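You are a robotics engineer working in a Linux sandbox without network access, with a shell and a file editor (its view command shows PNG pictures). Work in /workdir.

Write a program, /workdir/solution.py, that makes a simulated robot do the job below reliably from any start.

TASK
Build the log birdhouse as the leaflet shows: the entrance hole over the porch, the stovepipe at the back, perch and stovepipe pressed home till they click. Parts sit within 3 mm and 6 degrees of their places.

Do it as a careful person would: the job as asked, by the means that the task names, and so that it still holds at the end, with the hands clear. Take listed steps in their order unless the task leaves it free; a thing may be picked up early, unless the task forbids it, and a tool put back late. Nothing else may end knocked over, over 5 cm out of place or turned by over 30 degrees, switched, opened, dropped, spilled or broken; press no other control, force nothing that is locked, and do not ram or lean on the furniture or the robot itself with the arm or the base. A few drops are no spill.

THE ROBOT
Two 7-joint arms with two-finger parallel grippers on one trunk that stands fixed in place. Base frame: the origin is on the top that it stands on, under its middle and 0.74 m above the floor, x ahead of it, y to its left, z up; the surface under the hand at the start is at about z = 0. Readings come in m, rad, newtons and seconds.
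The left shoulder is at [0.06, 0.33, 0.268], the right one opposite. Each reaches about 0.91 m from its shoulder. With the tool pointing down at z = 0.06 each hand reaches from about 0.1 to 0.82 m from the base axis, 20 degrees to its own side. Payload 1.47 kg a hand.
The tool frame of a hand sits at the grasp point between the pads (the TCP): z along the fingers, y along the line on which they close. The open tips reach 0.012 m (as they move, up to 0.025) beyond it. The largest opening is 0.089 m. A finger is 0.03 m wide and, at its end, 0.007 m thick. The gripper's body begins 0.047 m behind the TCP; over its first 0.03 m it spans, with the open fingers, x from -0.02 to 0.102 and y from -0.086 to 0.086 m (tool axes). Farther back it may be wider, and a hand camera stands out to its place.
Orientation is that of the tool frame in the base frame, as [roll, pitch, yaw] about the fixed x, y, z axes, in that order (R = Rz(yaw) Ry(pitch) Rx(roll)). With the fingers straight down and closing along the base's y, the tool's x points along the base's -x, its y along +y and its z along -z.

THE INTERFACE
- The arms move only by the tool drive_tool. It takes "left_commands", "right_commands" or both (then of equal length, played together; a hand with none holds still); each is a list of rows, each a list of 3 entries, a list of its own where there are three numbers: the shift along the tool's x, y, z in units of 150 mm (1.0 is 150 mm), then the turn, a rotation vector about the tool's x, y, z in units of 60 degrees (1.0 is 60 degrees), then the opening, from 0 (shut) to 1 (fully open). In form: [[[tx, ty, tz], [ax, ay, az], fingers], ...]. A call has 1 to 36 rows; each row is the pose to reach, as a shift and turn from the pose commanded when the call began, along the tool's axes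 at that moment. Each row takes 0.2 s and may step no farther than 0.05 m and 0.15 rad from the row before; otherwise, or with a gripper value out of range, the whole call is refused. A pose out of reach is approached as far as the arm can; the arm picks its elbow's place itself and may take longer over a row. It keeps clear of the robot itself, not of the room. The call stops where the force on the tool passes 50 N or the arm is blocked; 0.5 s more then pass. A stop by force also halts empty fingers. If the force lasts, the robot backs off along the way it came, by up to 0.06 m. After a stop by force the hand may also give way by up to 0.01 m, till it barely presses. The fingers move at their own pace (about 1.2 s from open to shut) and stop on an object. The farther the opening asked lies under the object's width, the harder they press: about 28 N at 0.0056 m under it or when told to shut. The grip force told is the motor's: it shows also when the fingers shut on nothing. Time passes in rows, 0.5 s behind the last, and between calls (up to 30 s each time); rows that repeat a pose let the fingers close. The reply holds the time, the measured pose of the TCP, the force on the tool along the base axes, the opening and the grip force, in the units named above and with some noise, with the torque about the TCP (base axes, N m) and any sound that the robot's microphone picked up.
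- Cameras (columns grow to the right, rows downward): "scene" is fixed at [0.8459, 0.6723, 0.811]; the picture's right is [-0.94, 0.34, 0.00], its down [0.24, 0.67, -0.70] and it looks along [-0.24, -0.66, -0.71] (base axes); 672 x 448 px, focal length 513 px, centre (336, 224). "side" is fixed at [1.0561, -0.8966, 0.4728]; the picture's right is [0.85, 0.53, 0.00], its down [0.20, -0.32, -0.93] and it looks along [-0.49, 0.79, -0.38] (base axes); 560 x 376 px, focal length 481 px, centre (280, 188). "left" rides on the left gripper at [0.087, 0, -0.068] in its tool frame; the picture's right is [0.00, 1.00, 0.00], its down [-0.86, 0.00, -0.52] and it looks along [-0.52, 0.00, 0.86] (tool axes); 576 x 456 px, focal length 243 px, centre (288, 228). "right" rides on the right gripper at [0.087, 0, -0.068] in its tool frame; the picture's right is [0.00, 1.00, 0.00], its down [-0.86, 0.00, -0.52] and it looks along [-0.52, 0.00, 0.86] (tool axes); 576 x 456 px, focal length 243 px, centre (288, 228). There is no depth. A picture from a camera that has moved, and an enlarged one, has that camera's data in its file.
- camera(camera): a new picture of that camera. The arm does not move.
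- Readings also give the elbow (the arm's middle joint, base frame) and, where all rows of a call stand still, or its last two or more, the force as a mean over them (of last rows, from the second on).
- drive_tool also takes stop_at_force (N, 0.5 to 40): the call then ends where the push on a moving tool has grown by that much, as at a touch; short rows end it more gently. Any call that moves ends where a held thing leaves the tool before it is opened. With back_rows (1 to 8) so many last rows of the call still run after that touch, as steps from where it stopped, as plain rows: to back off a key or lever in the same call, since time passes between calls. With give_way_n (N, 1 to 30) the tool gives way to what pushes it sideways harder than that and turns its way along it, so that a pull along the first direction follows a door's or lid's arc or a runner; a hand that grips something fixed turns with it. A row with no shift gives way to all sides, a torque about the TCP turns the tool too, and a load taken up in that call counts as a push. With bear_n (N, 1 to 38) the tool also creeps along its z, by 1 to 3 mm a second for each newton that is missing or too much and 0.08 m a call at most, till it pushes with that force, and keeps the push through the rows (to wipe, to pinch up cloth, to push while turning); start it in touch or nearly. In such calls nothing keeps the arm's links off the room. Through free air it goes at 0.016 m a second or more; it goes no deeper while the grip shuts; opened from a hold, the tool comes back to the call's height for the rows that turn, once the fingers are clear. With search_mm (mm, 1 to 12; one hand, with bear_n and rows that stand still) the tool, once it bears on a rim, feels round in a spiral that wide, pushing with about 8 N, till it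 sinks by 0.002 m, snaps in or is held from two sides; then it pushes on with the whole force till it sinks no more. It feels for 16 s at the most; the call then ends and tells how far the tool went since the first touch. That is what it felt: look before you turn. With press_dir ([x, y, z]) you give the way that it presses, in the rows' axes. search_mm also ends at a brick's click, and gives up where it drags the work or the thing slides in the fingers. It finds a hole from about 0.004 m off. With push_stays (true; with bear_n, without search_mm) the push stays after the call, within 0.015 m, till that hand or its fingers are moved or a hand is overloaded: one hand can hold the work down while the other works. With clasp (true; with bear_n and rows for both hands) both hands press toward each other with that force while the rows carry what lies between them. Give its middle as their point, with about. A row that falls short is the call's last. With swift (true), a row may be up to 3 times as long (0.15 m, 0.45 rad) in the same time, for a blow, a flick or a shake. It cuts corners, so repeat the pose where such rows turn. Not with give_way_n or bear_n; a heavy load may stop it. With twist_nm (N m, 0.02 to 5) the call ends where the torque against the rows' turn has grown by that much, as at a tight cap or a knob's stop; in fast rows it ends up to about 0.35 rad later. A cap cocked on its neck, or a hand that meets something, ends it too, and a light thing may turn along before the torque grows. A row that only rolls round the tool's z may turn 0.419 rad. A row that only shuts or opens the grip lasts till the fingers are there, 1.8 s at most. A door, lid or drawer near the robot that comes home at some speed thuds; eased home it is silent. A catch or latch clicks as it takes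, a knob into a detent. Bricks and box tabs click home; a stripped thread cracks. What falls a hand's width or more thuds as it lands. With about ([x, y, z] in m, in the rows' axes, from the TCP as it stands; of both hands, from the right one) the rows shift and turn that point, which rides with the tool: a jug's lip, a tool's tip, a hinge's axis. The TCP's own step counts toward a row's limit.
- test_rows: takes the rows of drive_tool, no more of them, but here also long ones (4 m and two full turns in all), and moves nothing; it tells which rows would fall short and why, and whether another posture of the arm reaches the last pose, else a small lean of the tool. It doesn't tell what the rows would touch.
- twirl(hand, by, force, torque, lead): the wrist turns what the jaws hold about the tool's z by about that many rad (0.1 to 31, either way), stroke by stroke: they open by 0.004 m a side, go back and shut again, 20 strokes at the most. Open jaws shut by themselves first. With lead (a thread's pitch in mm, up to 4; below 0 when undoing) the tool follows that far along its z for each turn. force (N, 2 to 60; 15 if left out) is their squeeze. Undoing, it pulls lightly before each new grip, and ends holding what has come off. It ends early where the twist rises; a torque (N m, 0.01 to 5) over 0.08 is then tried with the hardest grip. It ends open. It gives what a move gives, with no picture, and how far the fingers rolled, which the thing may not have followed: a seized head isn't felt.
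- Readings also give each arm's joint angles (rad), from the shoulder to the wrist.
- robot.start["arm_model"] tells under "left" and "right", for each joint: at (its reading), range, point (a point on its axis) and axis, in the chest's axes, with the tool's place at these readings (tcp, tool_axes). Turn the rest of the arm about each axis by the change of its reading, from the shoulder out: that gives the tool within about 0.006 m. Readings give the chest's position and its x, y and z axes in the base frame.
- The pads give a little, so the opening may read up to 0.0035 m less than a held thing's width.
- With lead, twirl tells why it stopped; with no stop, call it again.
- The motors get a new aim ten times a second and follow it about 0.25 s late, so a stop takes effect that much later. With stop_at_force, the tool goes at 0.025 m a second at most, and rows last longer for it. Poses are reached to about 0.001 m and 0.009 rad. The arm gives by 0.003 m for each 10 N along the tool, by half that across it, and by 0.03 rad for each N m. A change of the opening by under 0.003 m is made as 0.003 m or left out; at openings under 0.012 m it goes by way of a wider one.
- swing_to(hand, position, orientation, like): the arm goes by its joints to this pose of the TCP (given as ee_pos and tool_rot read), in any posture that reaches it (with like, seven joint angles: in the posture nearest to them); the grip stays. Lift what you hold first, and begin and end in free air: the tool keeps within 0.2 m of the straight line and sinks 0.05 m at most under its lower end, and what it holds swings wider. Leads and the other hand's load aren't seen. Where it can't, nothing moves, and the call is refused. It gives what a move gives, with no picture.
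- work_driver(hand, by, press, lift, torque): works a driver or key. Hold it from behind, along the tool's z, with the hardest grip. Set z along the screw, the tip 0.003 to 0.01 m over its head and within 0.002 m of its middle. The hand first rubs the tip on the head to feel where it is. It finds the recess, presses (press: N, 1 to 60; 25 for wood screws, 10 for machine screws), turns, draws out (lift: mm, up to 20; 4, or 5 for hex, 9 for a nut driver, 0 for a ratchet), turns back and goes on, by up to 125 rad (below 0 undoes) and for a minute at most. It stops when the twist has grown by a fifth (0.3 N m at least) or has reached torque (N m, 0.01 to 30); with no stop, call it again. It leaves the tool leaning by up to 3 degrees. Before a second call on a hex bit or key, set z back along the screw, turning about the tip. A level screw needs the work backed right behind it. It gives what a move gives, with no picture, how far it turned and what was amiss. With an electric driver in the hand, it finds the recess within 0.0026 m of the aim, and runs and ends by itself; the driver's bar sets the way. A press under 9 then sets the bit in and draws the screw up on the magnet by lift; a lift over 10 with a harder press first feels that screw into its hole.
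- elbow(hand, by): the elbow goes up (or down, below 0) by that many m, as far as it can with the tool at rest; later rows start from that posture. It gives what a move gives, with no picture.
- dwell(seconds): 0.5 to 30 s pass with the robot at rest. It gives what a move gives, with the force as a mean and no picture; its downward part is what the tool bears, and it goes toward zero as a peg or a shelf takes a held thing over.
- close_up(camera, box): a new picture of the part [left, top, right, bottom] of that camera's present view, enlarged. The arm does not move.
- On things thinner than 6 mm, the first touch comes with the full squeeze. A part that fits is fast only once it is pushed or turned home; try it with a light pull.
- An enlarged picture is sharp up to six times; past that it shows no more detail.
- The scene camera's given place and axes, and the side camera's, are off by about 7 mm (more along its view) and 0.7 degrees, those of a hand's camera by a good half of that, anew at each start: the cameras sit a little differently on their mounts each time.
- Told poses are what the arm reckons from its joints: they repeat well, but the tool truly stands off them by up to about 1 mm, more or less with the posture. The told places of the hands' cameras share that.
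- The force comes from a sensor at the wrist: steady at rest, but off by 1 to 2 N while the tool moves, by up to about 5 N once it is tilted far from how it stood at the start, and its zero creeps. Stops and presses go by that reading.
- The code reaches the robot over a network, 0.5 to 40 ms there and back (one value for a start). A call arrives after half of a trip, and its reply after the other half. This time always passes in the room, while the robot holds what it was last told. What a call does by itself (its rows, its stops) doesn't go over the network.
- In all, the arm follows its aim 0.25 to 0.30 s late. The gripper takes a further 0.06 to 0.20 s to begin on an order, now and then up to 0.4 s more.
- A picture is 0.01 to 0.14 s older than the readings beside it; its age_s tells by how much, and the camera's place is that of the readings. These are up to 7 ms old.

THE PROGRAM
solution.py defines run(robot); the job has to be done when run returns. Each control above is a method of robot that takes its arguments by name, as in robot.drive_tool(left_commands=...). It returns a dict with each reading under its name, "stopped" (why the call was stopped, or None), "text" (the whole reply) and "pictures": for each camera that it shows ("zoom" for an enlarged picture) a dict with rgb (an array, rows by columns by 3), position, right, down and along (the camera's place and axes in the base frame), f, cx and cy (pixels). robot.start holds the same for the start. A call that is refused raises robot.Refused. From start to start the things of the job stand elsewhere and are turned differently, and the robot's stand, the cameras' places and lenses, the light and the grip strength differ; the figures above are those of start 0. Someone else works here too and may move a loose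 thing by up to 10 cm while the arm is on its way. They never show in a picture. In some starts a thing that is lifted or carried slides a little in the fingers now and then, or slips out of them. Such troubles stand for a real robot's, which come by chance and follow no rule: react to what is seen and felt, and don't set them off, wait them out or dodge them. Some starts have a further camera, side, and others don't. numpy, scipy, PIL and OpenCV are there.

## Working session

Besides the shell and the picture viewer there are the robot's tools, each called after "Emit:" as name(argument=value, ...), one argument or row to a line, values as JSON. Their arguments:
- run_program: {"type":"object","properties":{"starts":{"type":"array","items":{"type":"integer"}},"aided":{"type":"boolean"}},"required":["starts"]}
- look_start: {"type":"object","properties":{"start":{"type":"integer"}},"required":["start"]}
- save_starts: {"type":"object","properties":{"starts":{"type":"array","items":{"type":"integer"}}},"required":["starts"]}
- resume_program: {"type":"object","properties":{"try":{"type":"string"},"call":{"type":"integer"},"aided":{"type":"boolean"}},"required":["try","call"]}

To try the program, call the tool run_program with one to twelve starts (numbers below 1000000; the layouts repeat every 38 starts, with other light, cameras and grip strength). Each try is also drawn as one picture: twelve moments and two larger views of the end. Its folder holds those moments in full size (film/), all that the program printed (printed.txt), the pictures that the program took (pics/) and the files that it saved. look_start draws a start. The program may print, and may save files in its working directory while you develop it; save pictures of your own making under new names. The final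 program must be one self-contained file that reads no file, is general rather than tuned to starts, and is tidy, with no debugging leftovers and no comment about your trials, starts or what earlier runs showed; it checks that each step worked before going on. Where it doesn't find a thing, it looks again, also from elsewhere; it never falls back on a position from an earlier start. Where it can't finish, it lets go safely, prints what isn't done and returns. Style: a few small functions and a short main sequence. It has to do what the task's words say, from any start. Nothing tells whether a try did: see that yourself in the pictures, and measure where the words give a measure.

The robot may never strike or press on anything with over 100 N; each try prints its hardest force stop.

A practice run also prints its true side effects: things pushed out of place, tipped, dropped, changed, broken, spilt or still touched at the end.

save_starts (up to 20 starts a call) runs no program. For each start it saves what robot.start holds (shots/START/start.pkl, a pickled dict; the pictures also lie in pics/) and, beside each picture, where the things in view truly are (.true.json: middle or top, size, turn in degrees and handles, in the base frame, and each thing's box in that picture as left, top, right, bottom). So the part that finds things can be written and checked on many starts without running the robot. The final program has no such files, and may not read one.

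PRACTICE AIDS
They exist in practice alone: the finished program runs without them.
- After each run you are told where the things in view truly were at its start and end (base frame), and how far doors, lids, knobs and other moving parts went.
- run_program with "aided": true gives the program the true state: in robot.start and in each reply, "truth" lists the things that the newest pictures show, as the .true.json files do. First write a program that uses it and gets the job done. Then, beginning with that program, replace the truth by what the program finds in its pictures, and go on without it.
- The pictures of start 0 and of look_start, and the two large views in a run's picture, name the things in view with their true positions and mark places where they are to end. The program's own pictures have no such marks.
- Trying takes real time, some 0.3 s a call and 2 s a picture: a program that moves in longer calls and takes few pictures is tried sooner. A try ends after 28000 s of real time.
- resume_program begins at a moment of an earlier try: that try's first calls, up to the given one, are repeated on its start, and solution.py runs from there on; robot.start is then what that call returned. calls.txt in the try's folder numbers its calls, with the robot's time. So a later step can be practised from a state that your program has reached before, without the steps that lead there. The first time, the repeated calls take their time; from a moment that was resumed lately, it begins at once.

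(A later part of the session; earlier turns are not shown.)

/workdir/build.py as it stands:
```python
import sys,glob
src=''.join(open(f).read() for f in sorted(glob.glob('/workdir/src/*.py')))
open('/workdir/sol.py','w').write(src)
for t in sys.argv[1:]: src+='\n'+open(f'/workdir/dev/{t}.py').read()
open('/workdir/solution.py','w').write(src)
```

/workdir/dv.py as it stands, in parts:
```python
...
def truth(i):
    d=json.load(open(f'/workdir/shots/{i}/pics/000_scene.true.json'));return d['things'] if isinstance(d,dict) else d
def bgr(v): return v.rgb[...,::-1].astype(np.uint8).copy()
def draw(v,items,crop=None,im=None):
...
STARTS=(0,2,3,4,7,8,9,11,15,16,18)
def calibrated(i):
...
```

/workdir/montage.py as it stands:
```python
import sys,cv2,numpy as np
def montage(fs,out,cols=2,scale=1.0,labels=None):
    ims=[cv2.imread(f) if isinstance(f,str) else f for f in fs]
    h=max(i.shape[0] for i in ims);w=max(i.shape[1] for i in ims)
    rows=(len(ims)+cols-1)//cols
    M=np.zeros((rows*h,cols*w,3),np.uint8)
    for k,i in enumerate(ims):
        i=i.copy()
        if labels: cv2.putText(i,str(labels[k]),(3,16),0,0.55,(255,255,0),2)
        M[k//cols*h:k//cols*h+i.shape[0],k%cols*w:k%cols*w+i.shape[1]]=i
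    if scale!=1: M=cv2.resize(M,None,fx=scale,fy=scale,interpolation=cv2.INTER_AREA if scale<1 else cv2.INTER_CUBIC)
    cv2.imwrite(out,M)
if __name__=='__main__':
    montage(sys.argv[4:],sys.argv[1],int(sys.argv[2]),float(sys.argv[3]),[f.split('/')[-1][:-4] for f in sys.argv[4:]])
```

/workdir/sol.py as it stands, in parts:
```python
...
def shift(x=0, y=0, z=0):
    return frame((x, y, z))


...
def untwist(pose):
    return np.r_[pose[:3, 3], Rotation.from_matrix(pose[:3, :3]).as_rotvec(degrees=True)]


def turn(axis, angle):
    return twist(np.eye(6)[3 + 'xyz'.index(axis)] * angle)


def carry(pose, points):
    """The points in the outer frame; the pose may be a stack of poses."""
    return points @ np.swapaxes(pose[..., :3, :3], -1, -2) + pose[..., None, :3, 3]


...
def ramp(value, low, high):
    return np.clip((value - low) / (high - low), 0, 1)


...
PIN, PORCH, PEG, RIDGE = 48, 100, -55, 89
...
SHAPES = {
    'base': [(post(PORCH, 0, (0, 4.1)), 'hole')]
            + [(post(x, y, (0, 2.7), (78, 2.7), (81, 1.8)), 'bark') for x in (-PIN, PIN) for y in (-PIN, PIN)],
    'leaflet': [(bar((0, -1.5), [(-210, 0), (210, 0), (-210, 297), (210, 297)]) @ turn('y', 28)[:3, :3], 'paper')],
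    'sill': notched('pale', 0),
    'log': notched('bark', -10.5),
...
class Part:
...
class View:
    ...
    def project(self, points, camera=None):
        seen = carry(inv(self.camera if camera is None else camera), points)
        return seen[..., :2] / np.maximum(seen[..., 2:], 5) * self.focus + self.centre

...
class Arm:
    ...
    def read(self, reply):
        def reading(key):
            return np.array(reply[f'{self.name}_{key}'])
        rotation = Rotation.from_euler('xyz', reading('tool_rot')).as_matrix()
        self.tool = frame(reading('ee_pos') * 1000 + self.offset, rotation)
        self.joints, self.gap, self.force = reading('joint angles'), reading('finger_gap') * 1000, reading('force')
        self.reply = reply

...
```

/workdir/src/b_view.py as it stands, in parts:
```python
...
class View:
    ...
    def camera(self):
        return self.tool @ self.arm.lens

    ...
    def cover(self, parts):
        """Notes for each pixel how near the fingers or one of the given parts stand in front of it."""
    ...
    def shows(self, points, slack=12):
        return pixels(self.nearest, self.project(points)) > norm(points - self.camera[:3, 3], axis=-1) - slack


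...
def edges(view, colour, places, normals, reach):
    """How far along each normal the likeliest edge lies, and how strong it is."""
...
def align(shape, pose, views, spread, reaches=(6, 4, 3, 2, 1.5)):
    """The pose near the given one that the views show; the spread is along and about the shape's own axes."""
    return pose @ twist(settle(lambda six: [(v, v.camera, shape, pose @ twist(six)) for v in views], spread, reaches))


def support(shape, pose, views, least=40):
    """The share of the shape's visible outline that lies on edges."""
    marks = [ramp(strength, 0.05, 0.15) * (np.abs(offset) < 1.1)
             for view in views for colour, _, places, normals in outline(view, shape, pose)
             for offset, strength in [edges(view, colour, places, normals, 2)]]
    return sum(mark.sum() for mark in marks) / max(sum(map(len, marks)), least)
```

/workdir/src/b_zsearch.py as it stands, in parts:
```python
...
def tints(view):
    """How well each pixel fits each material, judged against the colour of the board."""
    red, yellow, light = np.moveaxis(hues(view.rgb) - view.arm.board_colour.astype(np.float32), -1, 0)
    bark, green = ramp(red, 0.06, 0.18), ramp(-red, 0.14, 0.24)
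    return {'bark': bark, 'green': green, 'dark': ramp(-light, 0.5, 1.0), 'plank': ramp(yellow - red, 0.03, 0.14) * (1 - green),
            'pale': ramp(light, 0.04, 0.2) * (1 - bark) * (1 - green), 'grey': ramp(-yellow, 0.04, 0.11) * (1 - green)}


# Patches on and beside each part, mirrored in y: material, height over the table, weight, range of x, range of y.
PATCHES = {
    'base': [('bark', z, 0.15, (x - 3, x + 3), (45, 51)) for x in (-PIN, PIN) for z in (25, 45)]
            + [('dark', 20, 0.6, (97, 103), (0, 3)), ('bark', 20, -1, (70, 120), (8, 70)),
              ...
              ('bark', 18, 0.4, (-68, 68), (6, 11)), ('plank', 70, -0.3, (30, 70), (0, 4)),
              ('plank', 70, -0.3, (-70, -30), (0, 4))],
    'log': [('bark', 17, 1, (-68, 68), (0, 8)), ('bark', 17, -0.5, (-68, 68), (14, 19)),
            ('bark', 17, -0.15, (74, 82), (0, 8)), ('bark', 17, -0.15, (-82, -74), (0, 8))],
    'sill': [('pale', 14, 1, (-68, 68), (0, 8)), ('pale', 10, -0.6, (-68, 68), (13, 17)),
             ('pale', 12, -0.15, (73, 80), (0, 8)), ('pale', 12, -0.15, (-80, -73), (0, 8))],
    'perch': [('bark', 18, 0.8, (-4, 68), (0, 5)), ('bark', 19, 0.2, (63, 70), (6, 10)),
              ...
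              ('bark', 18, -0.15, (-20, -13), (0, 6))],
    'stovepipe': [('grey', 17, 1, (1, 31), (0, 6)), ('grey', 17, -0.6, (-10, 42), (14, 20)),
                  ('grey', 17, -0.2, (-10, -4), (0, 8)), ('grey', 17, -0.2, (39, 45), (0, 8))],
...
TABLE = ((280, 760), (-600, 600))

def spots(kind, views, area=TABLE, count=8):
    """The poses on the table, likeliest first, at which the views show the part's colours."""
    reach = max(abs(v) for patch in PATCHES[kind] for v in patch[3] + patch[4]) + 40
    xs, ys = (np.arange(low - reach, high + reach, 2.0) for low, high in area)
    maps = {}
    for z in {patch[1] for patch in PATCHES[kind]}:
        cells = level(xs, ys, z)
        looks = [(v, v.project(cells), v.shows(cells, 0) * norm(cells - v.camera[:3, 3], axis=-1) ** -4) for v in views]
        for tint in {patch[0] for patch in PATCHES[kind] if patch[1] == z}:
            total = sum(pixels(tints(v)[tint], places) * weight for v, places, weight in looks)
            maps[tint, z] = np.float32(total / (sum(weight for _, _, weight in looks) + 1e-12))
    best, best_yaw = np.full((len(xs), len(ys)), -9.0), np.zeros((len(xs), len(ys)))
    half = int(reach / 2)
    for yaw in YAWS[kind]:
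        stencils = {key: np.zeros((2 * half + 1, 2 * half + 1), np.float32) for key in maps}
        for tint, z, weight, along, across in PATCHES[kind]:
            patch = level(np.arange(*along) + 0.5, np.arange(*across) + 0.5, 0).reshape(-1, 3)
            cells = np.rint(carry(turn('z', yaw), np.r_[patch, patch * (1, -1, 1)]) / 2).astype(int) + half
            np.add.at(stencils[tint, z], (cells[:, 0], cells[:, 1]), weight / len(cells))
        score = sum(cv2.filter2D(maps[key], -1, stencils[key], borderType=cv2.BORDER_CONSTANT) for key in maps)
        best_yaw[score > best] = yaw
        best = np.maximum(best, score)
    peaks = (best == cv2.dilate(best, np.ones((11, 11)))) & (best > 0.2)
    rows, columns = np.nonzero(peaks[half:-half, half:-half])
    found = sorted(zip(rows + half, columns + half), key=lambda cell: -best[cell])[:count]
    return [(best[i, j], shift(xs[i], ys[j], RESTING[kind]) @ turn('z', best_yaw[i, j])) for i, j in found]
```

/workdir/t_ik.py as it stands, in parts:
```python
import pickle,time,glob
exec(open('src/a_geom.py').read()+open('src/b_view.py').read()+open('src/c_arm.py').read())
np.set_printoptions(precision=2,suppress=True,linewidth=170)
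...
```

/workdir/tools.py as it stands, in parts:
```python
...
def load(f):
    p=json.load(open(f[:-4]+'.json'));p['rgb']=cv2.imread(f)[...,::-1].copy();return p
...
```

View /workdir/v/a.png

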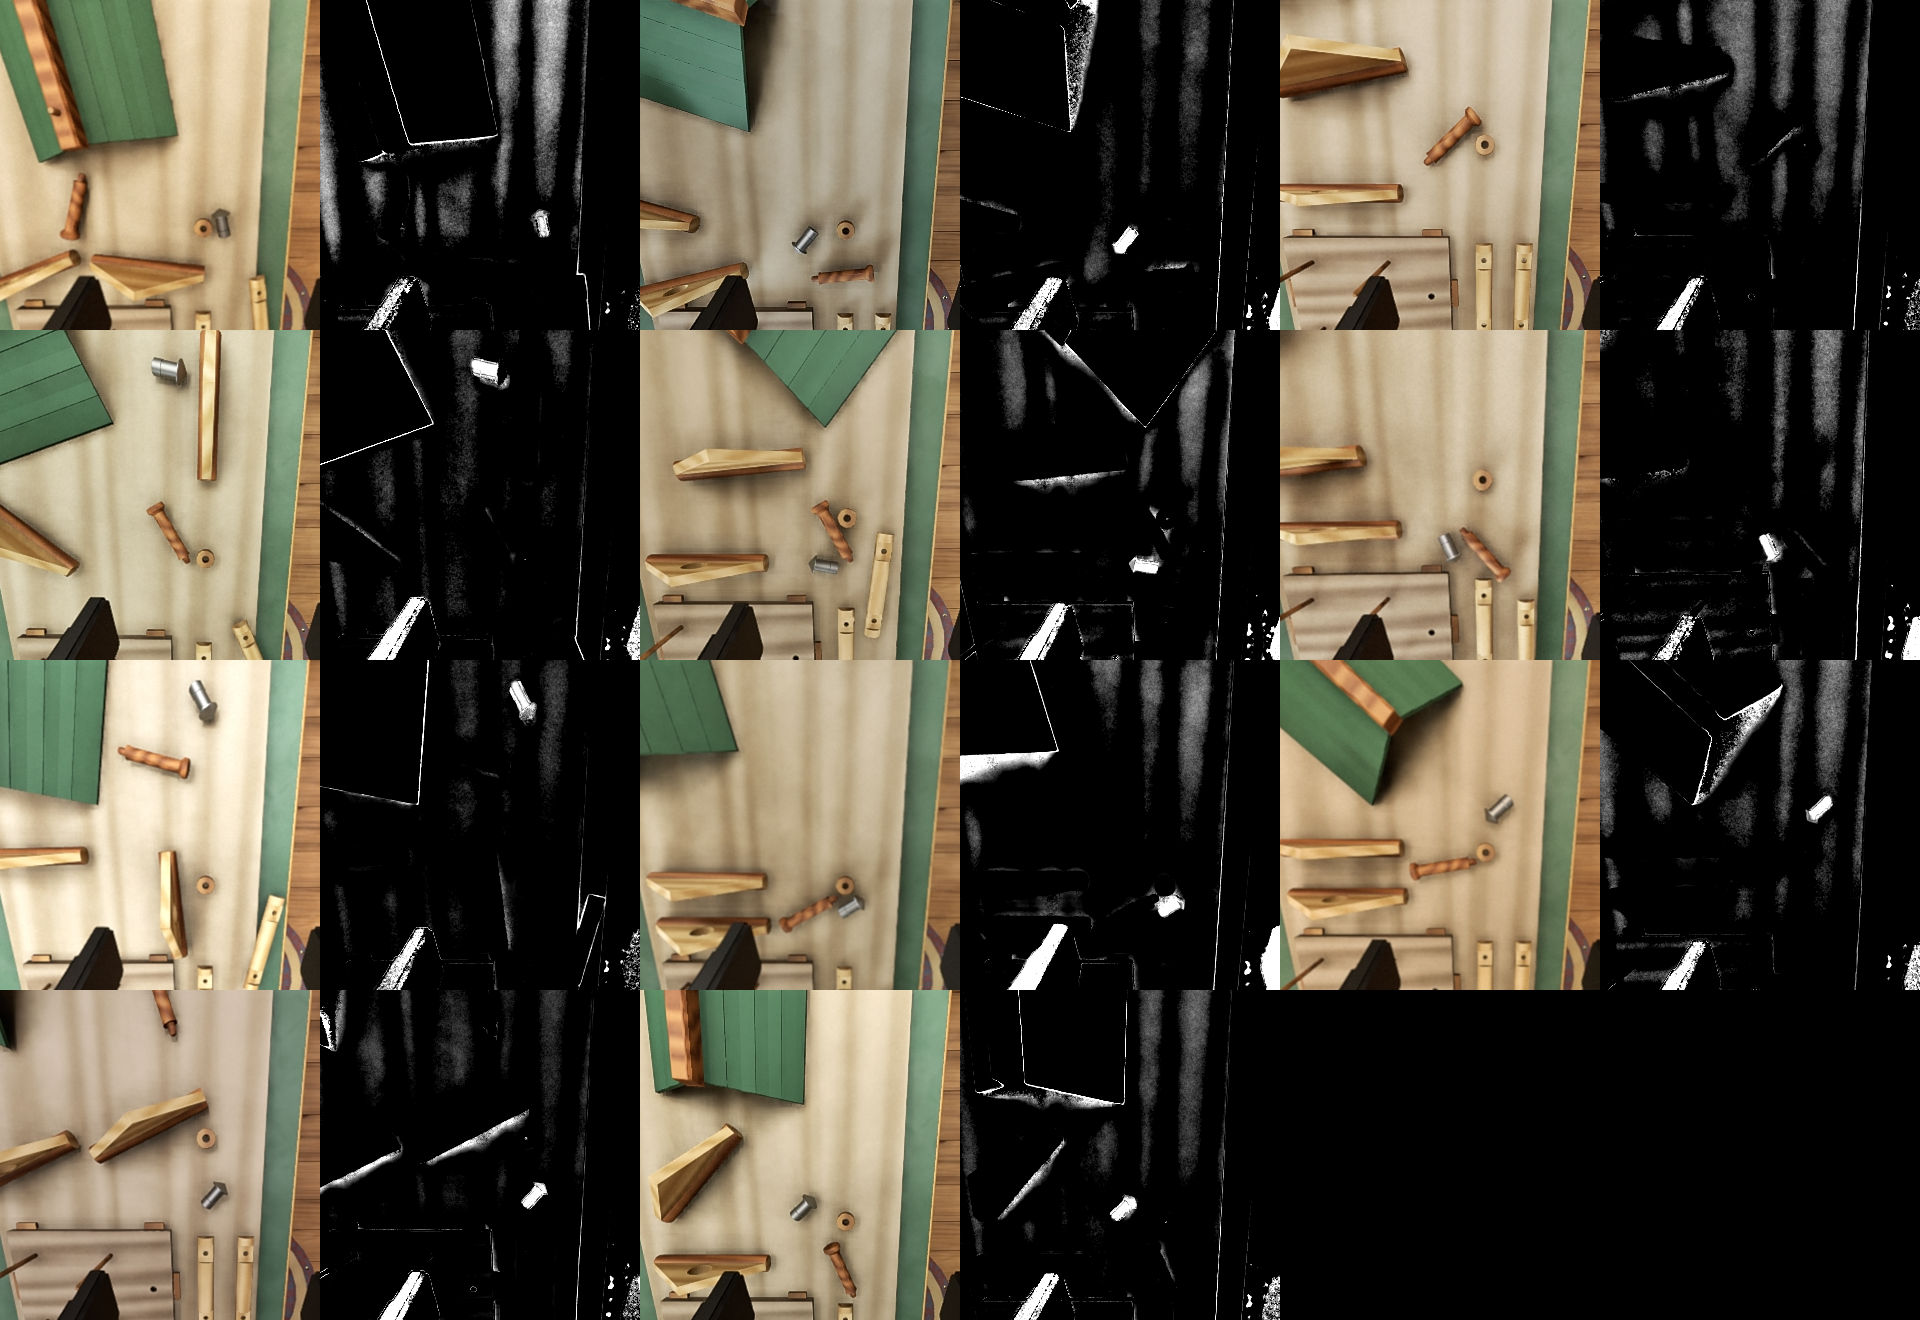

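```bash
cd /workdir && python3 - <<'EOF'
s=open('src/b_zsearch.py').read()
old=s[s.index("    return {'bark': bark"):s.index("\n\n# Patches")]
s=s.replace(old,"""    return {'bark': bark, 'green': green, 'dark': ramp(-light, 0.5, 1.0),
            'plank': ramp(yellow - red, 0.03, 0.14) * (1 - green),
            'pale': ramp(light, 0.04, 0.2) * (1 - bark) * (1 - green),
            'steel': ramp(-yellow - 0.25 * light, 0.1, 0.22) * ramp(red, 0.08, 0.02) * (1 - green)}
""")
old=s[s.index("    'stovepipe': [('grey'"):s.index("}\nRESTING")]
s=s.replace(old,"""    'stovepipe': [('steel', 17, 1.2, (1, 31), (0, 6)), ('steel', 17, -0.6, (-10, 42), (14, 22)),
                  ('steel', 17, -0.4, (-14, -5), (0, 10)), ('steel', 17, -0.4, (40, 49), (0, 10))],
""")
open('src/b_zsearch.py','w').write(s)
s=open('src/b_view.py').read()
old=s[s.index("def support("):]
s=s.replace(old,'''def marks(shape, pose, views, colours=None):
    """For points on the shape's visible outline (of these colours), how surely each lies on an edge."""
    return np.concatenate([np.zeros(0)] + [
        ramp(strength, 0.05, 0.15) * (np.abs(offset) < 1.1)
        for view in views for colour, _, places, normals in outline(view, shape, pose) if colour in (colours or [colour])
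        for offset, strength in [edges(view, colour, places, normals, 2)]])


def support(shape, pose, views):
    """The share of the shape's visible outline that lies on edges."""
    found = marks(shape, pose, views)
    return found.sum() / max(len(found), 40)
''')
open('src/b_view.py','w').write(s)
EOF
cat > src/b_zzfind.py <<'EOF'


# How far each part may be from its first guess, along and about its own axes, and the ways that it may lie.
SPREAD = {'base': (6, 6, 0.1, 0.1, 0.1, 3), 'leaflet': (4, 4, 0.1, 0.1, 0.1, 3), 'roof': (6, 6, 5, 3, 3, 5),
          'gable': (5, 5, 4, 2, 2, 5), 'log': (5, 5, 5, 15, 3, 5), 'sill': (5, 5, 4, 10, 3, 5),
          'perch': (5, 5, 4, 0.01, 3, 8), 'stovepipe': (5, 5, 4, 0.01, 5, 15)}
LIES = {'log': [turn('x', roll) for roll in (0, 45, 90, 135)], 'roof': [np.eye(4), turn('z', 180)],
        'gable': [shift(y=y) for y in (-5, 0, 5)], 'perch': [turn('y', -2.7)],
        'stovepipe': [shift(16) @ turn('z', yaw) @ turn('y', -7.4) @ shift(-16) for yaw in (0, 180)]}


def fit(kind, guess, views):
    """The part's pose near the guess that agrees best with the views."""
    def evidence(pose):
        return (marks(shape, pose, views) - 0.5).sum() + (marks(shape, pose, views, ['hole', 'peg']) - 0.5).sum()

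    shape = SHAPES[kind]
    return max((align(shape, guess @ lie, views, SPREAD[kind]) for lie in LIES.get(kind, [np.eye(4)])), key=evidence)


def footprint(part):
    return cv2.convexHull(np.float32(carry(part.pose, np.concatenate([corners for corners, _ in part.shape]))[:, :2]))


def overlaps(part, others):
    own = footprint(part)
    return any(cv2.intersectConvexConvex(own, its)[0] > 0.35 * min(cv2.contourArea(own), cv2.contourArea(its))
               for its in map(footprint, others))


def best_views(views, point, count=4):
    """The nearest views that show the point."""
    showing = [view for view in views if view.shows(point[None], 30)[0]]
    return sorted(showing, key=lambda view: norm(view.camera[:3, 3] - point))[:count]


def search(kinds, views, known, area=TABLE):
    """Parts of the listed kinds, other than the known ones, as far as the views show them."""
    for view in views:
        view.cover(known)
    trials, found, kinds = [], [], list(kinds)
    for kind in dict.fromkeys(kinds):
        for likeness, guess in spots(kind, views, area, kinds.count(kind) + 6):
            near = best_views(views, guess[:3, 3])
            pose = fit(kind, guess, near)
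            trials.append((likeness, support(SHAPES[kind], pose, near), Part(kind, pose)))
    for likeness, agreement, part in sorted(trials, key=lambda trial: -trial[0] - trial[1]):
        part.dbg = (round(float(likeness), 2), round(float(agreement), 2))
        if part.kind in kinds and agreement > 0.3 and not overlaps(part, known + found):
            found.append(part)
            kinds.remove(part.kind)
        elif not overlaps(part, known + found): REJ.append(part)
    return found
REJ=[]
EOF
python3 build.py
cat > t_f.py <<'EOF'
exec(open('/workdir/dv.py').read())
ims=[]
for i in [int(a) for a in sys.argv[1:]] or STARTS:
    base,arms,V=calibrated(i)
    vv=[v for k,vs in V.items() if k[1]!='calibz' for v in vs]
    known=[Part('base',base)];t=time.time()
    known+=search(['leaflet'],vv,known,((220,380),(-150,150)))
    for kinds in (['roof']+['gable']*2+['log']*12,['sill']*2+['perch','stovepipe']):
        REJ.clear();F=search(kinds,vv,known);known+=F
        for kind in dict.fromkeys(kinds):
            print(i,kind,*[p.dbg for p in F if p.kind==kind][-3:],'| rej',*[(p.dbg,p.pose[:2,3].round()) for p in REJ if p.kind==kind][:1])
    print('  t',round(time.time()-t),'rolls',[round(float(np.degrees(np.arctan2(p.pose[2,1],p.pose[2,2])))) for p in known if p.kind in('log','sill')])
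    pickle.dump([(p.kind,p.pose) for p in known],open(f'v/found{i}.pkl','wb'))
    for v in vv: v.cover([])
    ims+=[draw(v,[(p.shape,p.pose) for p in known[2:]])[:340,:420] for v in (V['left','survey'][1],V['left','survey'][2])]
montage(ims,'v/a%s.png'%sys.argv[1],4)
EOF
(python3 t_f.py 0 2 3 4 7 8 > v/o1.txt & python3 t_f.py 9 11 15 16 18 > v/o2.txt; wait); cat v/o1.txt v/o2.txt | sed 's/array//g'
```

```text
0 roof (0.91, 0.86) | rej ((0.62, 0.12), ([311., 523.]))
0 gable (0.88, 0.77) (0.94, 0.68) | rej ((0.62, 0.71), ([442., 558.]))
0 log (0.93, 0.87) (0.88, 0.9) (0.9, 0.85) | rej ((0.68, 0.68), ([443., 559.]))
0 sill (0.55, 0.89) (0.53, 0.8) | rej ((0.43, 0.37), ([688., -64.]))
0 perch (0.92, 0.89) | rej
0 stovepipe (0.84, 0.91) | rej
  t 19 rolls [1, 1, 0, 5, 1, -3, -2, -3, 6, 10, -3, -3, 13, 3]
2 roof (0.93, 0.89) | rej ((0.61, 0.15), ([299., 530.]))
2 gable (0.88, 0.91) (0.73, 0.97) | rej ((0.77, 0.56), ([713., 557.]))
2 log (0.81, 0.92) (0.78, 0.87) (0.83, 0.83) | rej ((0.56, 0.49), ([439., 559.]))
2 sill (0.69, 0.95) (0.63, 0.86) | rej ((0.59, 0.49), ([ 376., -234.]))
2 perch (0.91, 0.96) | rej
2 stovepipe (0.56, 0.88) | rej ((0.22, 0.39), ([ 774., -479.]))
  t 20 rolls [-1, 1, 10, 0, 8, 1, 1, 0, 6, 2, 0, 11, 1, -20]
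3 roof (0.73, 0.81) | rej ((0.68, 0.25), ([ 306., -531.]))
3 gable (0.96, 0.81) (0.87, 0.82) | rej ((0.53, 0.43), ([ 739., -412.]))
3 log (0.87, 0.94) (0.88, 0.94) (0.82, 0.85) | rej ((0.56, 0.4), ([ 302., -568.]))
3 sill (0.53, 0.91) (0.51, 0.87) | rej ((0.5, 0.53), ([ 376., -184.]))
3 perch (0.91, 0.94) | rej
3 stovepipe (0.74, 0.93) | rej
  t 20 rolls [0, 2, 5, 6, 3, 0, 1, 5, -6, 0, 0, 44, -23, 2]
4 roof (0.89, 0.6) | rej ((0.53, 0.16), ([571., 526.]))
4 gable (0.83, 0.72) (0.57, 0.74) | rej ((0.83, 0.43), ([712., 558.]))
4 log (0.9, 0.79) (0.89, 0.67) (0.73, 0.76) | rej ((0.62, 0.57), ([364., 560.]))
4 sill (0.54, 0.77) (0.53, 0.74) | rej ((0.42, 0.26), ([ 689., -100.]))
4 perch (0.86, 0.68) | rej
4 stovepipe (0.54, 0.78) | rej
  t 18 rolls [2, 2, 11, 0, 0, 0, 1, -1, 0, -1, 144, -4, 2, 9]
7 roof (0.87, 0.8) | rej
7 gable (0.72, 0.88) (0.63, 0.78) | rej ((0.46, 0.33), ([ 744., -122.]))
7 log (0.82, 0.8) (0.83, 0.77) (0.83, 0.74) | rej ((0.57, 0.28), ([609., 201.]))
7 sill (0.7, 0.86) (0.52, 0.76) | rej ((0.55, 0.43), ([ 376., -292.]))
7 perch (0.87, 0.89) | rej
7 stovepipe (0.91, 0.85) | rej
  t 20 rolls [-1, 0, -2, -1, -2, 2, 0, -1, 0, -1, 4, 2, 2, 3]
8 roof (0.87, 0.78) | rej ((0.46, 0.12), ([ 568., -541.]))
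8 gable (0.89, 0.84) (0.63, 0.91) | rej ((0.57, 0.43), ([ 608., -592.]))
8 log (0.73, 0.82) (0.74, 0.8) (0.74, 0.78) | rej ((0.52, 0.45), ([752., 520.]))
8 sill (0.71, 0.82) (0.65, 0.87) | rej ((0.6, 0.37), ([376., -95.]))
8 perch (0.75, 0.88) | rej
8 stovepipe (0.67, 0.78) | rej
  t 13 rolls [1, 0, -1, 2, -1, 0, 4, 1, -2, -2, 0, 1, 2, -3]
9 roof (0.83, 0.88) | rej ((0.61, 0.13), ([302., 528.]))
9 gable (0.92, 0.85) (0.7, 0.81) | rej ((0.72, 0.75), ([539., 570.]))
9 log (0.9, 0.98) (0.94, 0.94) (0.93, 0.91) | rej ((0.66, 0.79), ([664., 559.]))
9 sill (0.5, 0.88) (0.37, 0.73) | rej ((0.41, 0.45), ([694., -87.]))
9 perch (0.84, 1.0) | rej
9 stovepipe | rej
  t 18 rolls [2, -1, 1, 1, 0, 3, -1, -1, 0, 2, -1, -4, 8, 2]
11 roof (0.89, 0.8) | rej ((0.61, 0.13), ([301., 530.]))
11 gable (0.85, 0.73) (0.63, 0.67) | rej ((0.59, 0.64), ([460., 569.]))
11 log (0.88, 0.86) (0.87, 0.83) (0.89, 0.8) | rej ((0.81, 0.47), ([465.,  84.]))
11 sill (0.65, 0.9) (0.6, 0.89) | rej ((0.44, 0.6), ([ 375., -429.]))
11 perch (0.88, 0.91) | rej ((0.66, 0.46), ([528.,  79.]))
11 stovepipe (0.89, 0.83) | rej
  t 20 rolls [-2, 0, 0, -1, 2, 1, 6, 2, 1, 0, -1, 6, 2, -4]
15 roof (0.86, 0.9) | rej
15 gable (0.8, 0.84) (0.77, 0.71) | rej ((0.58, 0.24), ([468., 167.]))
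15 log (0.94, 0.92) (0.92, 0.91) (0.9, 0.91) | rej ((0.61, 0.34), ([606., 181.]))
15 sill (0.56, 0.85) (0.57, 0.8) | rej ((0.54, 0.36), ([ 375., -147.]))
15 perch (0.87, 0.89) | rej
15 stovepipe (0.67, 0.93) | rej ((0.24, 0.39), ([ 740., -412.]))
  t 20 rolls [0, 1, 1, -1, 1, 3, 3, -3, 2, 1, -2, 6, -24, 1]
16 roof (0.86, 0.85) | rej ((0.67, 0.3), ([ 314., -531.]))
16 gable (0.92, 0.83) (0.86, 0.84) | rej ((0.6, 0.21), ([488., 594.]))
16 log (0.9, 0.92) (0.91, 0.9) (0.55, 0.81) | rej ((0.51, 0.53), ([753., 520.]))
16 sill (0.55, 0.9) (0.55, 0.88) | rej ((0.56, 0.34), ([378., -99.]))
16 perch (0.92, 0.97) | rej
16 stovepipe (0.64, 0.99) | rej ((0.33, 0.46), ([593., 243.]))
  t 19 rolls [0, -1, 2, -1, 1, 6, 0, 0, -1, 4, -4, -4, 3, -22]
18 roof (0.9, 0.85) | rej ((0.64, 0.12), ([309., 526.]))
18 gable (0.92, 0.83) (0.83, 0.82) | rej ((0.7, 0.68), ([464., 559.]))
18 log (0.93, 0.89) (0.9, 0.89) (0.68, 0.7) | rej ((0.66, 0.7), ([ 731., -313.]))
18 sill (0.58, 0.87) (0.69, 0.49) | rej ((0.59, 0.55), ([692., 584.]))
18 perch (0.94, 0.92) | rej
18 stovepipe (0.73, 0.97) | rej
  t 18 rolls [0, 2, 1, -3, 1, 0, -3, -1, -3, 11, 1, 140, 2, -1]
```

```bash
cd /workdir && python3 - <<'EOF'
s=open('src/b_zsearch.py').read()
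s=s.replace("""('bark', 17, -0.15, (74, 82), (0, 8)), ('bark', 17, -0.15, (-82, -74), (0, 8))]""","""('bark', 17, -0.3, (75, 83), (0, 8)), ('bark', 17, -0.3, (-83, -75), (0, 8))]""")
s=s.replace("""              ('plank', 70, -0.3, (-70, -30), (0, 4))],""","""              ('plank', 70, -0.3, (-70, -30), (0, 4)), ('bark', 18, -0.25, (75, 83), (0, 8)),
              ('bark', 18, -0.25, (-83, -75), (0, 8))],""")
s=s.replace("""('pale', 12, -0.15, (73, 80), (0, 8)), ('pale', 12, -0.15, (-80, -73), (0, 8))]""","""('pale', 12, -0.3, (73, 80), (0, 8)), ('pale', 12, -0.3, (-80, -73), (0, 8))]""")
open('src/b_zsearch.py','w').write(s)
EOF
python3 build.py
cat > t_p.py <<'EOF'
exec(open('/workdir/dv.py').read())
i=9
base,arms,V=calibrated(i)
vv=[v for k,vs in V.items() if k[1]!='calibz' for v in vs]
known=[Part(k,T) for k,T in pickle.load(open(f'v/found{i}.pkl','rb'))]
for v in vv: v.cover(known)
for s,T in spots('stovepipe',vv): 
    near=best_views(vv,T[:3,3]);P=fit('stovepipe',T,near);print(s,untwist(T),untwist(P),support(SHAPES['stovepipe'],P,near))
g=lambda a:cv2.cvtColor((a*255).astype(np.uint8),8)
montage([x for v in V['left','survey'] for x in (bgr(v),g(tints(v)['steel']))],'v/a.png',4,.7)
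EOF
python3 t_p.py;(python3 t_f.py 0 2 3 4 7 8 > v/o1.txt & python3 t_f.py 9 11 15 16 18 > v/o2.txt; wait); cat v/o1.txt v/o2.txt | sed 's/array//g' | grep -v -e roof -e perch -e rolls
```

```text
0.7359165549278259 [397. 317.  17.   0.   0.  60.] [395.81 318.38  16.76   4.2   -7.65  62.6 ] 0.45116944164037703
0.7140776515007019 [ 407.  349.   17.   -0.   -0. -105.] [ 405.47  347.68   13.71   -5.65   -4.24 -103.83] 0.31995992213487623
0.6768355965614319 [377. 303.  17.   0.   0. -45.] [400.74 281.32  15.35   9.34  -3.72 133.06] 0.42241302505135536
0.6605738997459412 [399. 281.  17.   0.   0. 135.] [399.32 280.33  14.09   8.61  -3.39 132.84] 0.38733880445361135
0.6502529978752136 [397. 335.  17.   0.   0. -60.] [412.52 305.22  12.4    6.57  -3.89 120.92] 0.3643139323219657
0.649876594543457 [413. 305.  17.   0.   0. 120.] [412.45 303.55  13.12   6.97  -3.94 118.88] 0.4500725544989109
0.5804342031478882 [ 391.  299.   17.   -0.   -0. -120.] [375.19 270.8   14.42   3.75  -6.52  60.15] 0.4148239642381668
0.5682292580604553 [639. 329.  17.   0.   0. 120.] [624.9  354.61  14.8   -3.98  -6.97 -60.52] 0.8987247087423084
0 gable (0.86, 0.76) (0.93, 0.68) | rej ((0.46, 0.25), ([291., 551.]))
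0 log (0.92, 0.86) (0.85, 0.91) (0.89, 0.85) | rej ((0.43, 0.48), ([433., 560.]))
0 sill (0.54, 0.89) (0.46, 0.8) | rej ((0.39, 0.43), ([633., 388.]))
0 stovepipe (0.84, 0.91) | rej
2 gable (0.82, 0.91) (0.71, 0.97) | rej ((0.6, 0.24), ([703., 548.]))
2 log (0.77, 0.93) (0.76, 0.87) (0.78, 0.82) | rej ((0.57, 0.32), ([638.,  84.]))
2 sill (0.58, 0.95) (0.52, 0.86) | rej ((0.53, 0.38), ([635., 388.]))
2 stovepipe (0.56, 0.88) | rej ((0.22, 0.39), ([ 774., -479.]))
3 gable (0.95, 0.81) (0.86, 0.83) | rej ((0.39, 0.44), ([483., 598.]))
3 log (0.85, 0.94) (0.83, 0.94) (0.8, 0.85) | rej ((0.56, 0.34), ([ 301., -568.]))
3 sill (0.39, 0.91) (0.42, 0.87) | rej ((0.38, 0.08), ([609., 164.]))
3 stovepipe (0.74, 0.93) | rej
4 gable (0.74, 0.73) | rej ((0.5, 0.24), ([285., 547.]))
4 log (0.85, 0.78) (0.86, 0.61) (0.66, 0.75) | rej ((0.5, 0.57), ([638., 300.]))
4 sill (0.47, 0.77) (0.49, 0.74) | rej ((0.36, 0.26), ([ 689., -100.]))
4 stovepipe (0.54, 0.78) | rej
7 gable (0.71, 0.87) (0.61, 0.79) | rej ((0.33, 0.33), ([ 757., -133.]))
7 log (0.81, 0.77) (0.78, 0.78) (0.79, 0.76) | rej ((0.56, 0.31), ([608., 202.]))
7 sill (0.62, 0.86) (0.49, 0.76) | rej ((0.46, 0.42), ([ 376., -295.]))
7 stovepipe (0.91, 0.85) | rej
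8 gable (0.87, 0.84) (0.62, 0.91) | rej ((0.52, 0.39), ([674., 596.]))
8 log (0.69, 0.82) (0.71, 0.79) (0.71, 0.78) | rej ((0.44, 0.36), ([747., 521.]))
8 sill (0.62, 0.87) (0.63, 0.82) | rej ((0.4, 0.43), ([ 375., -227.]))
8 stovepipe (0.67, 0.78) | rej
9 gable (0.9, 0.85) (0.67, 0.72) | rej ((0.68, 0.27), ([680., 558.]))
9 log (0.86, 0.99) (0.86, 0.98) (0.91, 0.9) | rej ((0.47, 0.62), ([457., 560.]))
9 sill (0.49, 0.88) (0.33, 0.4) | rej ((0.3, 0.4), ([ 377., -185.]))
9 stovepipe | rej
11 gable (0.83, 0.74) (0.65, 0.87) | rej ((0.58, 0.15), ([703., 546.]))
11 log (0.84, 0.86) (0.83, 0.83) (0.85, 0.8) | rej ((0.67, 0.39), ([613., 123.]))
11 sill (0.56, 0.9) (0.55, 0.89) | rej ((0.38, 0.6), ([ 375., -429.]))
11 stovepipe (0.89, 0.83) | rej
15 gable (0.78, 0.84) (0.76, 0.7) | rej ((0.56, 0.25), ([471., 167.]))
15 log (0.87, 0.97) (0.86, 0.97) (0.91, 0.86) | rej ((0.61, 0.38), ([612., 181.]))
15 sill (0.47, 0.8) (0.42, 0.85) | rej ((0.4, 0.37), ([ 375., -232.]))
15 stovepipe (0.67, 0.93) | rej ((0.24, 0.39), ([ 740., -412.]))
16 gable (0.9, 0.83) (0.82, 0.84) | rej ((0.53, 0.32), ([674., 597.]))
16 log (0.89, 0.91) (0.88, 0.92) (0.5, 0.35) | rej ((0.5, 0.28), ([591., 385.]))
16 sill (0.47, 0.9) (0.42, 0.88) | rej ((0.42, 0.37), ([378., -97.]))
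16 stovepipe (0.64, 0.99) | rej ((0.33, 0.46), ([593., 243.]))
18 gable (0.89, 0.83) (0.76, 0.82) | rej ((0.68, 0.26), ([289., 553.]))
18 log (0.9, 0.92) (0.87, 0.88) (0.61, 0.7) | rej ((0.47, 0.41), ([295., 564.]))
18 sill (0.51, 0.87) (0.53, 0.84) | rej ((0.52, 0.55), ([692., 584.]))
18 stovepipe (0.73, 0.97) | rej
```

View /workdir/v/a.png

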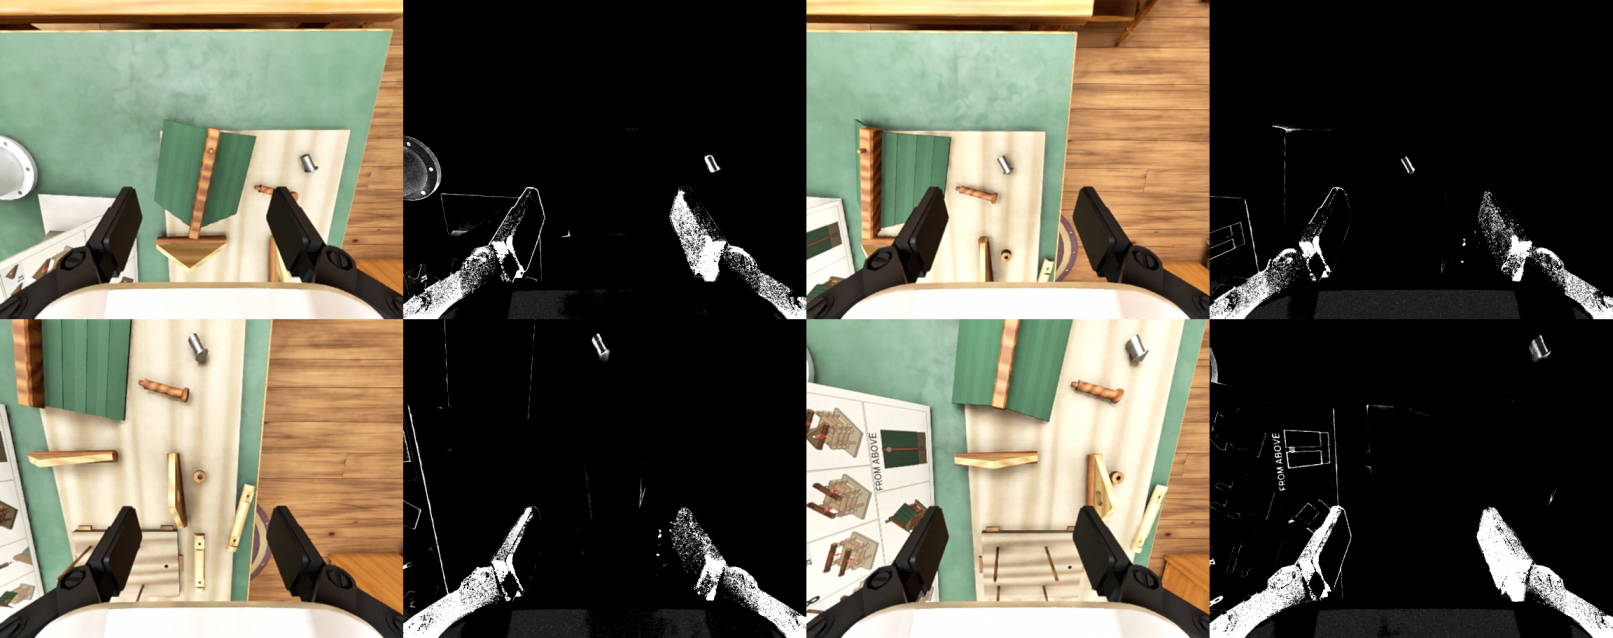

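```bash
cd /workdir && cat > t_p.py <<'EOF'
exec(open('/workdir/dv.py').read())
ims=[]
g=lambda a:cv2.cvtColor((a*255).astype(np.uint8),8)
for i,side,P,tint in ((4,'left',(638,300,30),'plank'),(9,'left',(716,53,12),'pale'),(16,'right',None,'bark'),(11,'left',(465,84,30),'plank')):
    base,arms,V=calibrated(i)
    vv=[v for k,vs in V.items() if k[1]!='calibz' for v in vs]
    if P is None:
        F=[T[:2,3] for k,T in pickle.load(open(f'v/found{i}.pkl','rb')) if k=='log']
        P=max([np.array(t['centre'])*1000 for t in truth(i) if 'notched' in t['name']],key=lambda p:min(norm(p[:2]-f) for f in F));print(P)
    for v in (best_views(vv,np.array(P),4)*4)[:4]:
        c=v.project(np.array([P]))[0];M=np.array([[1.2,0,110-1.2*c[0]],[0,1.2,110-1.2*c[1]]])
        ims+=[cv2.warpAffine(x,M,(220,220)) for x in (bgr(v),g(tints(v)[tint]))]
montage(ims,'v/a.png',8)
EOF
python3 t_p.py
```

```text
[ 738. -139.   11.]
```

View /workdir/v/a.png

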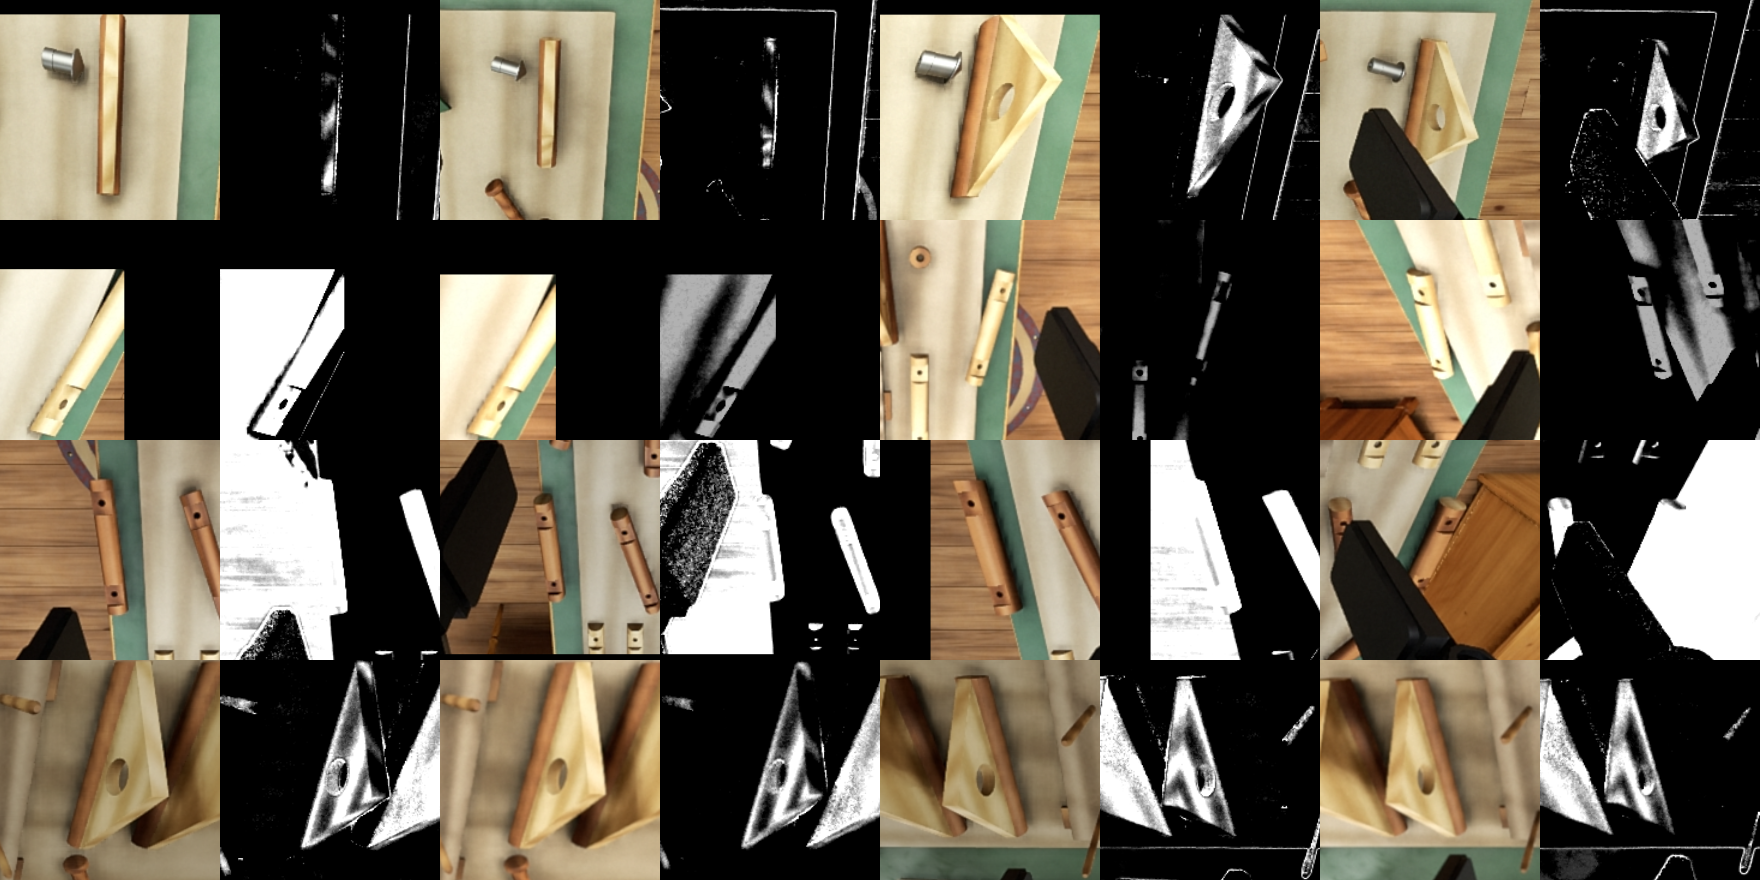

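```bash
cd /workdir && python3 - <<'EOF'
s=open('src/b_zsearch.py').read()
s=s.replace("""'pale': ramp(light, 0.04, 0.2) * (1 - bark) * (1 - green),""","""'pale': ramp(light + yellow, -0.1, 0.5) * (1 - bark) * (1 - green),
            'spot': ramp(cv2.morphologyEx(light, cv2.MORPH_BLACKHAT, np.ones((11, 11))), 0.2, 0.6),""")
s=s.replace("""'log': [('bark', 17, 1, (-68, 68), (0, 8)),""","""'log': [('spot', 20, 0.25, (x - 2, x + 2), (0, 2)) for x in (-PIN, PIN)] + [('bark', 17, 1, (-68, 68), (0, 8)),""")
s=s.replace("""'sill': [('pale', 14, 1, (-68, 68), (0, 8)), ('pale', 10, -0.6,""","""'sill': [('spot', 14, 0.25, (x - 2, x + 2), (0, 2)) for x in (-PIN, PIN)] + [('pale', 14, 1.4, (-68, 68), (0, 8)), ('pale', 10, -0.8,""")
s=s.replace("def spots(kind, views, area=TABLE, count=8):","def spots(kind, views, area):")
s=s.replace("key=lambda cell: -best[cell])[:count]","key=lambda cell: -best[cell])")
s=s.replace("(best > 0.2)","(best > 0.15)")
open('src/b_zsearch.py','w').write(s)
s=open('src/b_zzfind.py').read()
s=s.replace("""        for likeness, guess in spots(kind, views, area, kinds.count(kind) + 6):
""","""        fresh = (spot for spot in spots(kind, views, area) if not overlaps(Part(kind, spot[1]), known))
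        for likeness, guess in itertools.islice(fresh, kinds.count(kind) + 14):
""").replace("agreement > 0.3","agreement > 0.55")
open('src/b_zzfind.py','w').write(s)
s=open('t_f.py').read()
s=s.replace("        REJ.clear();F=search(kinds,vv,known);known+=F\n","""        REJ.clear();F=search(kinds,vv,known);known+=F
        left=list(kinds);[left.remove(p.kind) for p in F]
        if left: F2=search(left,vv,known);known+=F2;F+=F2;print('second',left,len(F2))
""")
open('t_f.py','w').write(s)
EOF
python3 build.py;(python3 t_f.py 0 2 3 4 7 8 > v/o1.txt & python3 t_f.py 9 11 15 16 18 > v/o2.txt; wait); cat v/o1.txt v/o2.txt | sed 's/array//g' | grep -v -e roof -e perch
```

```text
0 gable (0.86, 0.76) (0.93, 0.68) | rej ((0.39, 0.34), ([458., 573.]))
0 log (1.14, 0.94) (1.18, 0.85) (1.1, 0.92) | rej ((0.73, 0.32), ([542., 574.]))
0 sill (0.81, 0.89) (0.86, 0.8) | rej ((0.51, 0.21), ([ 486., -359.]))
0 stovepipe (0.84, 0.91) | rej ((0.23, 0.32), ([ 739., -416.]))
  t 25 rolls [0, 2, 5, -2, -2, -1, -5, 1, -2, -2, -3, -3, 13, 3]
2 gable (0.82, 0.91) (0.71, 0.97) | rej ((0.6, 0.24), ([703., 548.]))
2 log (1.05, 0.93) (1.02, 0.87) (1.07, 0.82) | rej ((0.74, 0.36), ([ 531., -432.]))
2 sill (1.1, 0.95) (1.08, 0.85) | rej ((0.52, 0.36), ([310., 596.]))
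2 stovepipe (0.56, 0.88) | rej ((0.19, 0.44), ([ 745., -461.]))
  t 21 rolls [0, 10, 1, -1, 8, 1, 1, 2, 1, 0, -1, 11, 1, -21]
3 gable (0.95, 0.81) (0.86, 0.83) | rej ((0.39, 0.44), ([483., 598.]))
3 log (1.11, 0.99) (1.14, 0.94) (0.93, 0.85) | rej ((0.72, 0.35), ([610., 255.]))
3 sill (0.88, 0.91) (0.88, 0.87) | rej ((0.47, 0.33), ([ 501., -408.]))
3 stovepipe (0.74, 0.93) | rej ((0.33, 0.49), ([ 293., -161.]))
  t 25 rolls [-7, 2, 5, 1, 0, 5, 0, 0, 3, -2, 0, 44, -23, 2]
4 gable (0.74, 0.73) (0.45, 0.69) | rej ((0.44, 0.34), ([ 752., -567.]))
4 log (1.16, 0.78) (1.17, 0.6) (0.9, 0.76) | rej ((0.74, 0.29), ([601., 162.]))
4 sill (0.83, 0.77) (0.76, 0.74) | rej ((0.46, 0.25), ([ 425., -363.]))
4 stovepipe (0.54, 0.78) | rej ((0.17, 0.49), ([284.,  -8.]))
  t 22 rolls [0, 2, 0, 2, 12, 1, 0, -1, -2, 0, -5, -4, 2, 9]
7 gable (0.71, 0.87) (0.61, 0.79) | rej ((0.33, 0.33), ([ 757., -133.]))
7 log (1.08, 0.79) (1.09, 0.77) (1.1, 0.74) | rej ((0.68, 0.52), ([ 751., -555.]))
7 sill (1.03, 0.87) (0.96, 0.77) | rej ((0.53, 0.25), ([ 383., -254.]))
7 stovepipe (0.91, 0.85) | rej ((0.29, 0.53), ([ 744., -474.]))
  t 24 rolls [6, -1, 1, -2, 10, 6, 2, -1, 0, -1, 1, 2, 2, 3]
8 gable (0.87, 0.84) (0.62, 0.91) | rej ((0.52, 0.39), ([674., 596.]))
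8 log (0.93, 0.82) (0.96, 0.78) (0.94, 0.79) | rej ((0.72, 0.37), ([ 650., -156.]))
8 sill (0.98, 0.87) (1.02, 0.82) | rej ((0.46, 0.27), ([ 430., -321.]))
8 stovepipe (0.67, 0.78) | rej ((0.34, 0.53), ([ 748., -461.]))
  t 24 rolls [1, 2, 0, -1, 3, 1, 0, -1, -2, 0, 1, 0, -3, 2]
9 gable (0.9, 0.85) (0.67, 0.72) | rej ((0.68, 0.27), ([680., 558.]))
9 log (1.21, 0.98) (1.2, 0.98) (1.2, 0.98) | rej ((0.67, 0.44), ([576., 562.]))
9 sill (0.76, 0.89) (0.77, 0.73) | rej ((0.66, 0.66), ([693., 584.]))
9 stovepipe (0.57, 0.9) | rej ((0.24, 0.3), ([ 751., -454.]))
  t 23 rolls [1, -1, 13, 0, 1, 0, -4, 2, -1, 2, 1, 3, 8, 2]
11 gable (0.83, 0.74) (0.65, 0.87) | rej ((0.58, 0.15), ([703., 546.]))
11 log (1.13, 0.86) (1.13, 0.83) (1.14, 0.8) | rej ((1.07, 0.23), ([597., 112.]))
11 sill (1.1, 0.89) (1.04, 0.9) | rej ((0.44, 0.27), ([288., 594.]))
11 stovepipe (0.89, 0.83) | rej ((0.28, 0.35), ([ 748., -460.]))
  t 22 rolls [0, 0, 0, -1, 7, 1, 4, 19, 2, 0, -1, 2, -4, 2]
15 gable (0.78, 0.84) (0.76, 0.7) | rej ((0.56, 0.25), ([471., 167.]))
15 log (1.16, 0.97) (1.16, 0.96) (1.19, 0.91) | rej ((0.66, 0.61), ([ 683., -601.]))
15 sill (0.9, 0.85) (0.89, 0.8) | rej ((0.48, 0.27), ([ 630., -409.]))
15 stovepipe (0.67, 0.93) | rej ((0.22, 0.54), ([ 751., -446.]))
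  t 24 rolls [0, 1, 1, 1, -1, 1, 2, 6, 3, -3, 1, -2, -24, 1]
16 gable (0.9, 0.83) (0.82, 0.84) | rej ((0.53, 0.32), ([674., 597.]))
16 log (1.1, 0.97) (1.14, 0.92) (0.67, 0.82) | rej ((0.66, 0.37), ([ 308., -569.]))
16 sill (0.97, 0.9) (0.94, 0.88) | rej ((0.5, 0.25), ([ 432., -368.]))
16 stovepipe (0.64, 0.99) | rej ((0.33, 0.46), ([593., 243.]))
  t 23 rolls [0, 1, 0, 0, 0, -3, -1, -1, -1, 6, 4, -4, 3, -22]
18 gable (0.89, 0.83) (0.76, 0.82) | rej ((0.34, 0.69), ([301., 572.]))
18 log (1.18, 0.97) (1.21, 0.89) (0.77, 0.61) | rej ((0.75, 0.41), ([637.,  92.]))
18 sill (0.98, 0.84) (0.93, 0.88) | rej ((0.69, 0.61), ([494., 584.]))
18 stovepipe (0.73, 0.97) | rej ((0.2, 0.62), ([ 545., -448.]))
  t 23 rolls [-2, 0, 1, 2, 0, -1, 0, -3, -3, 0, 1, 85, -3, 2]
```

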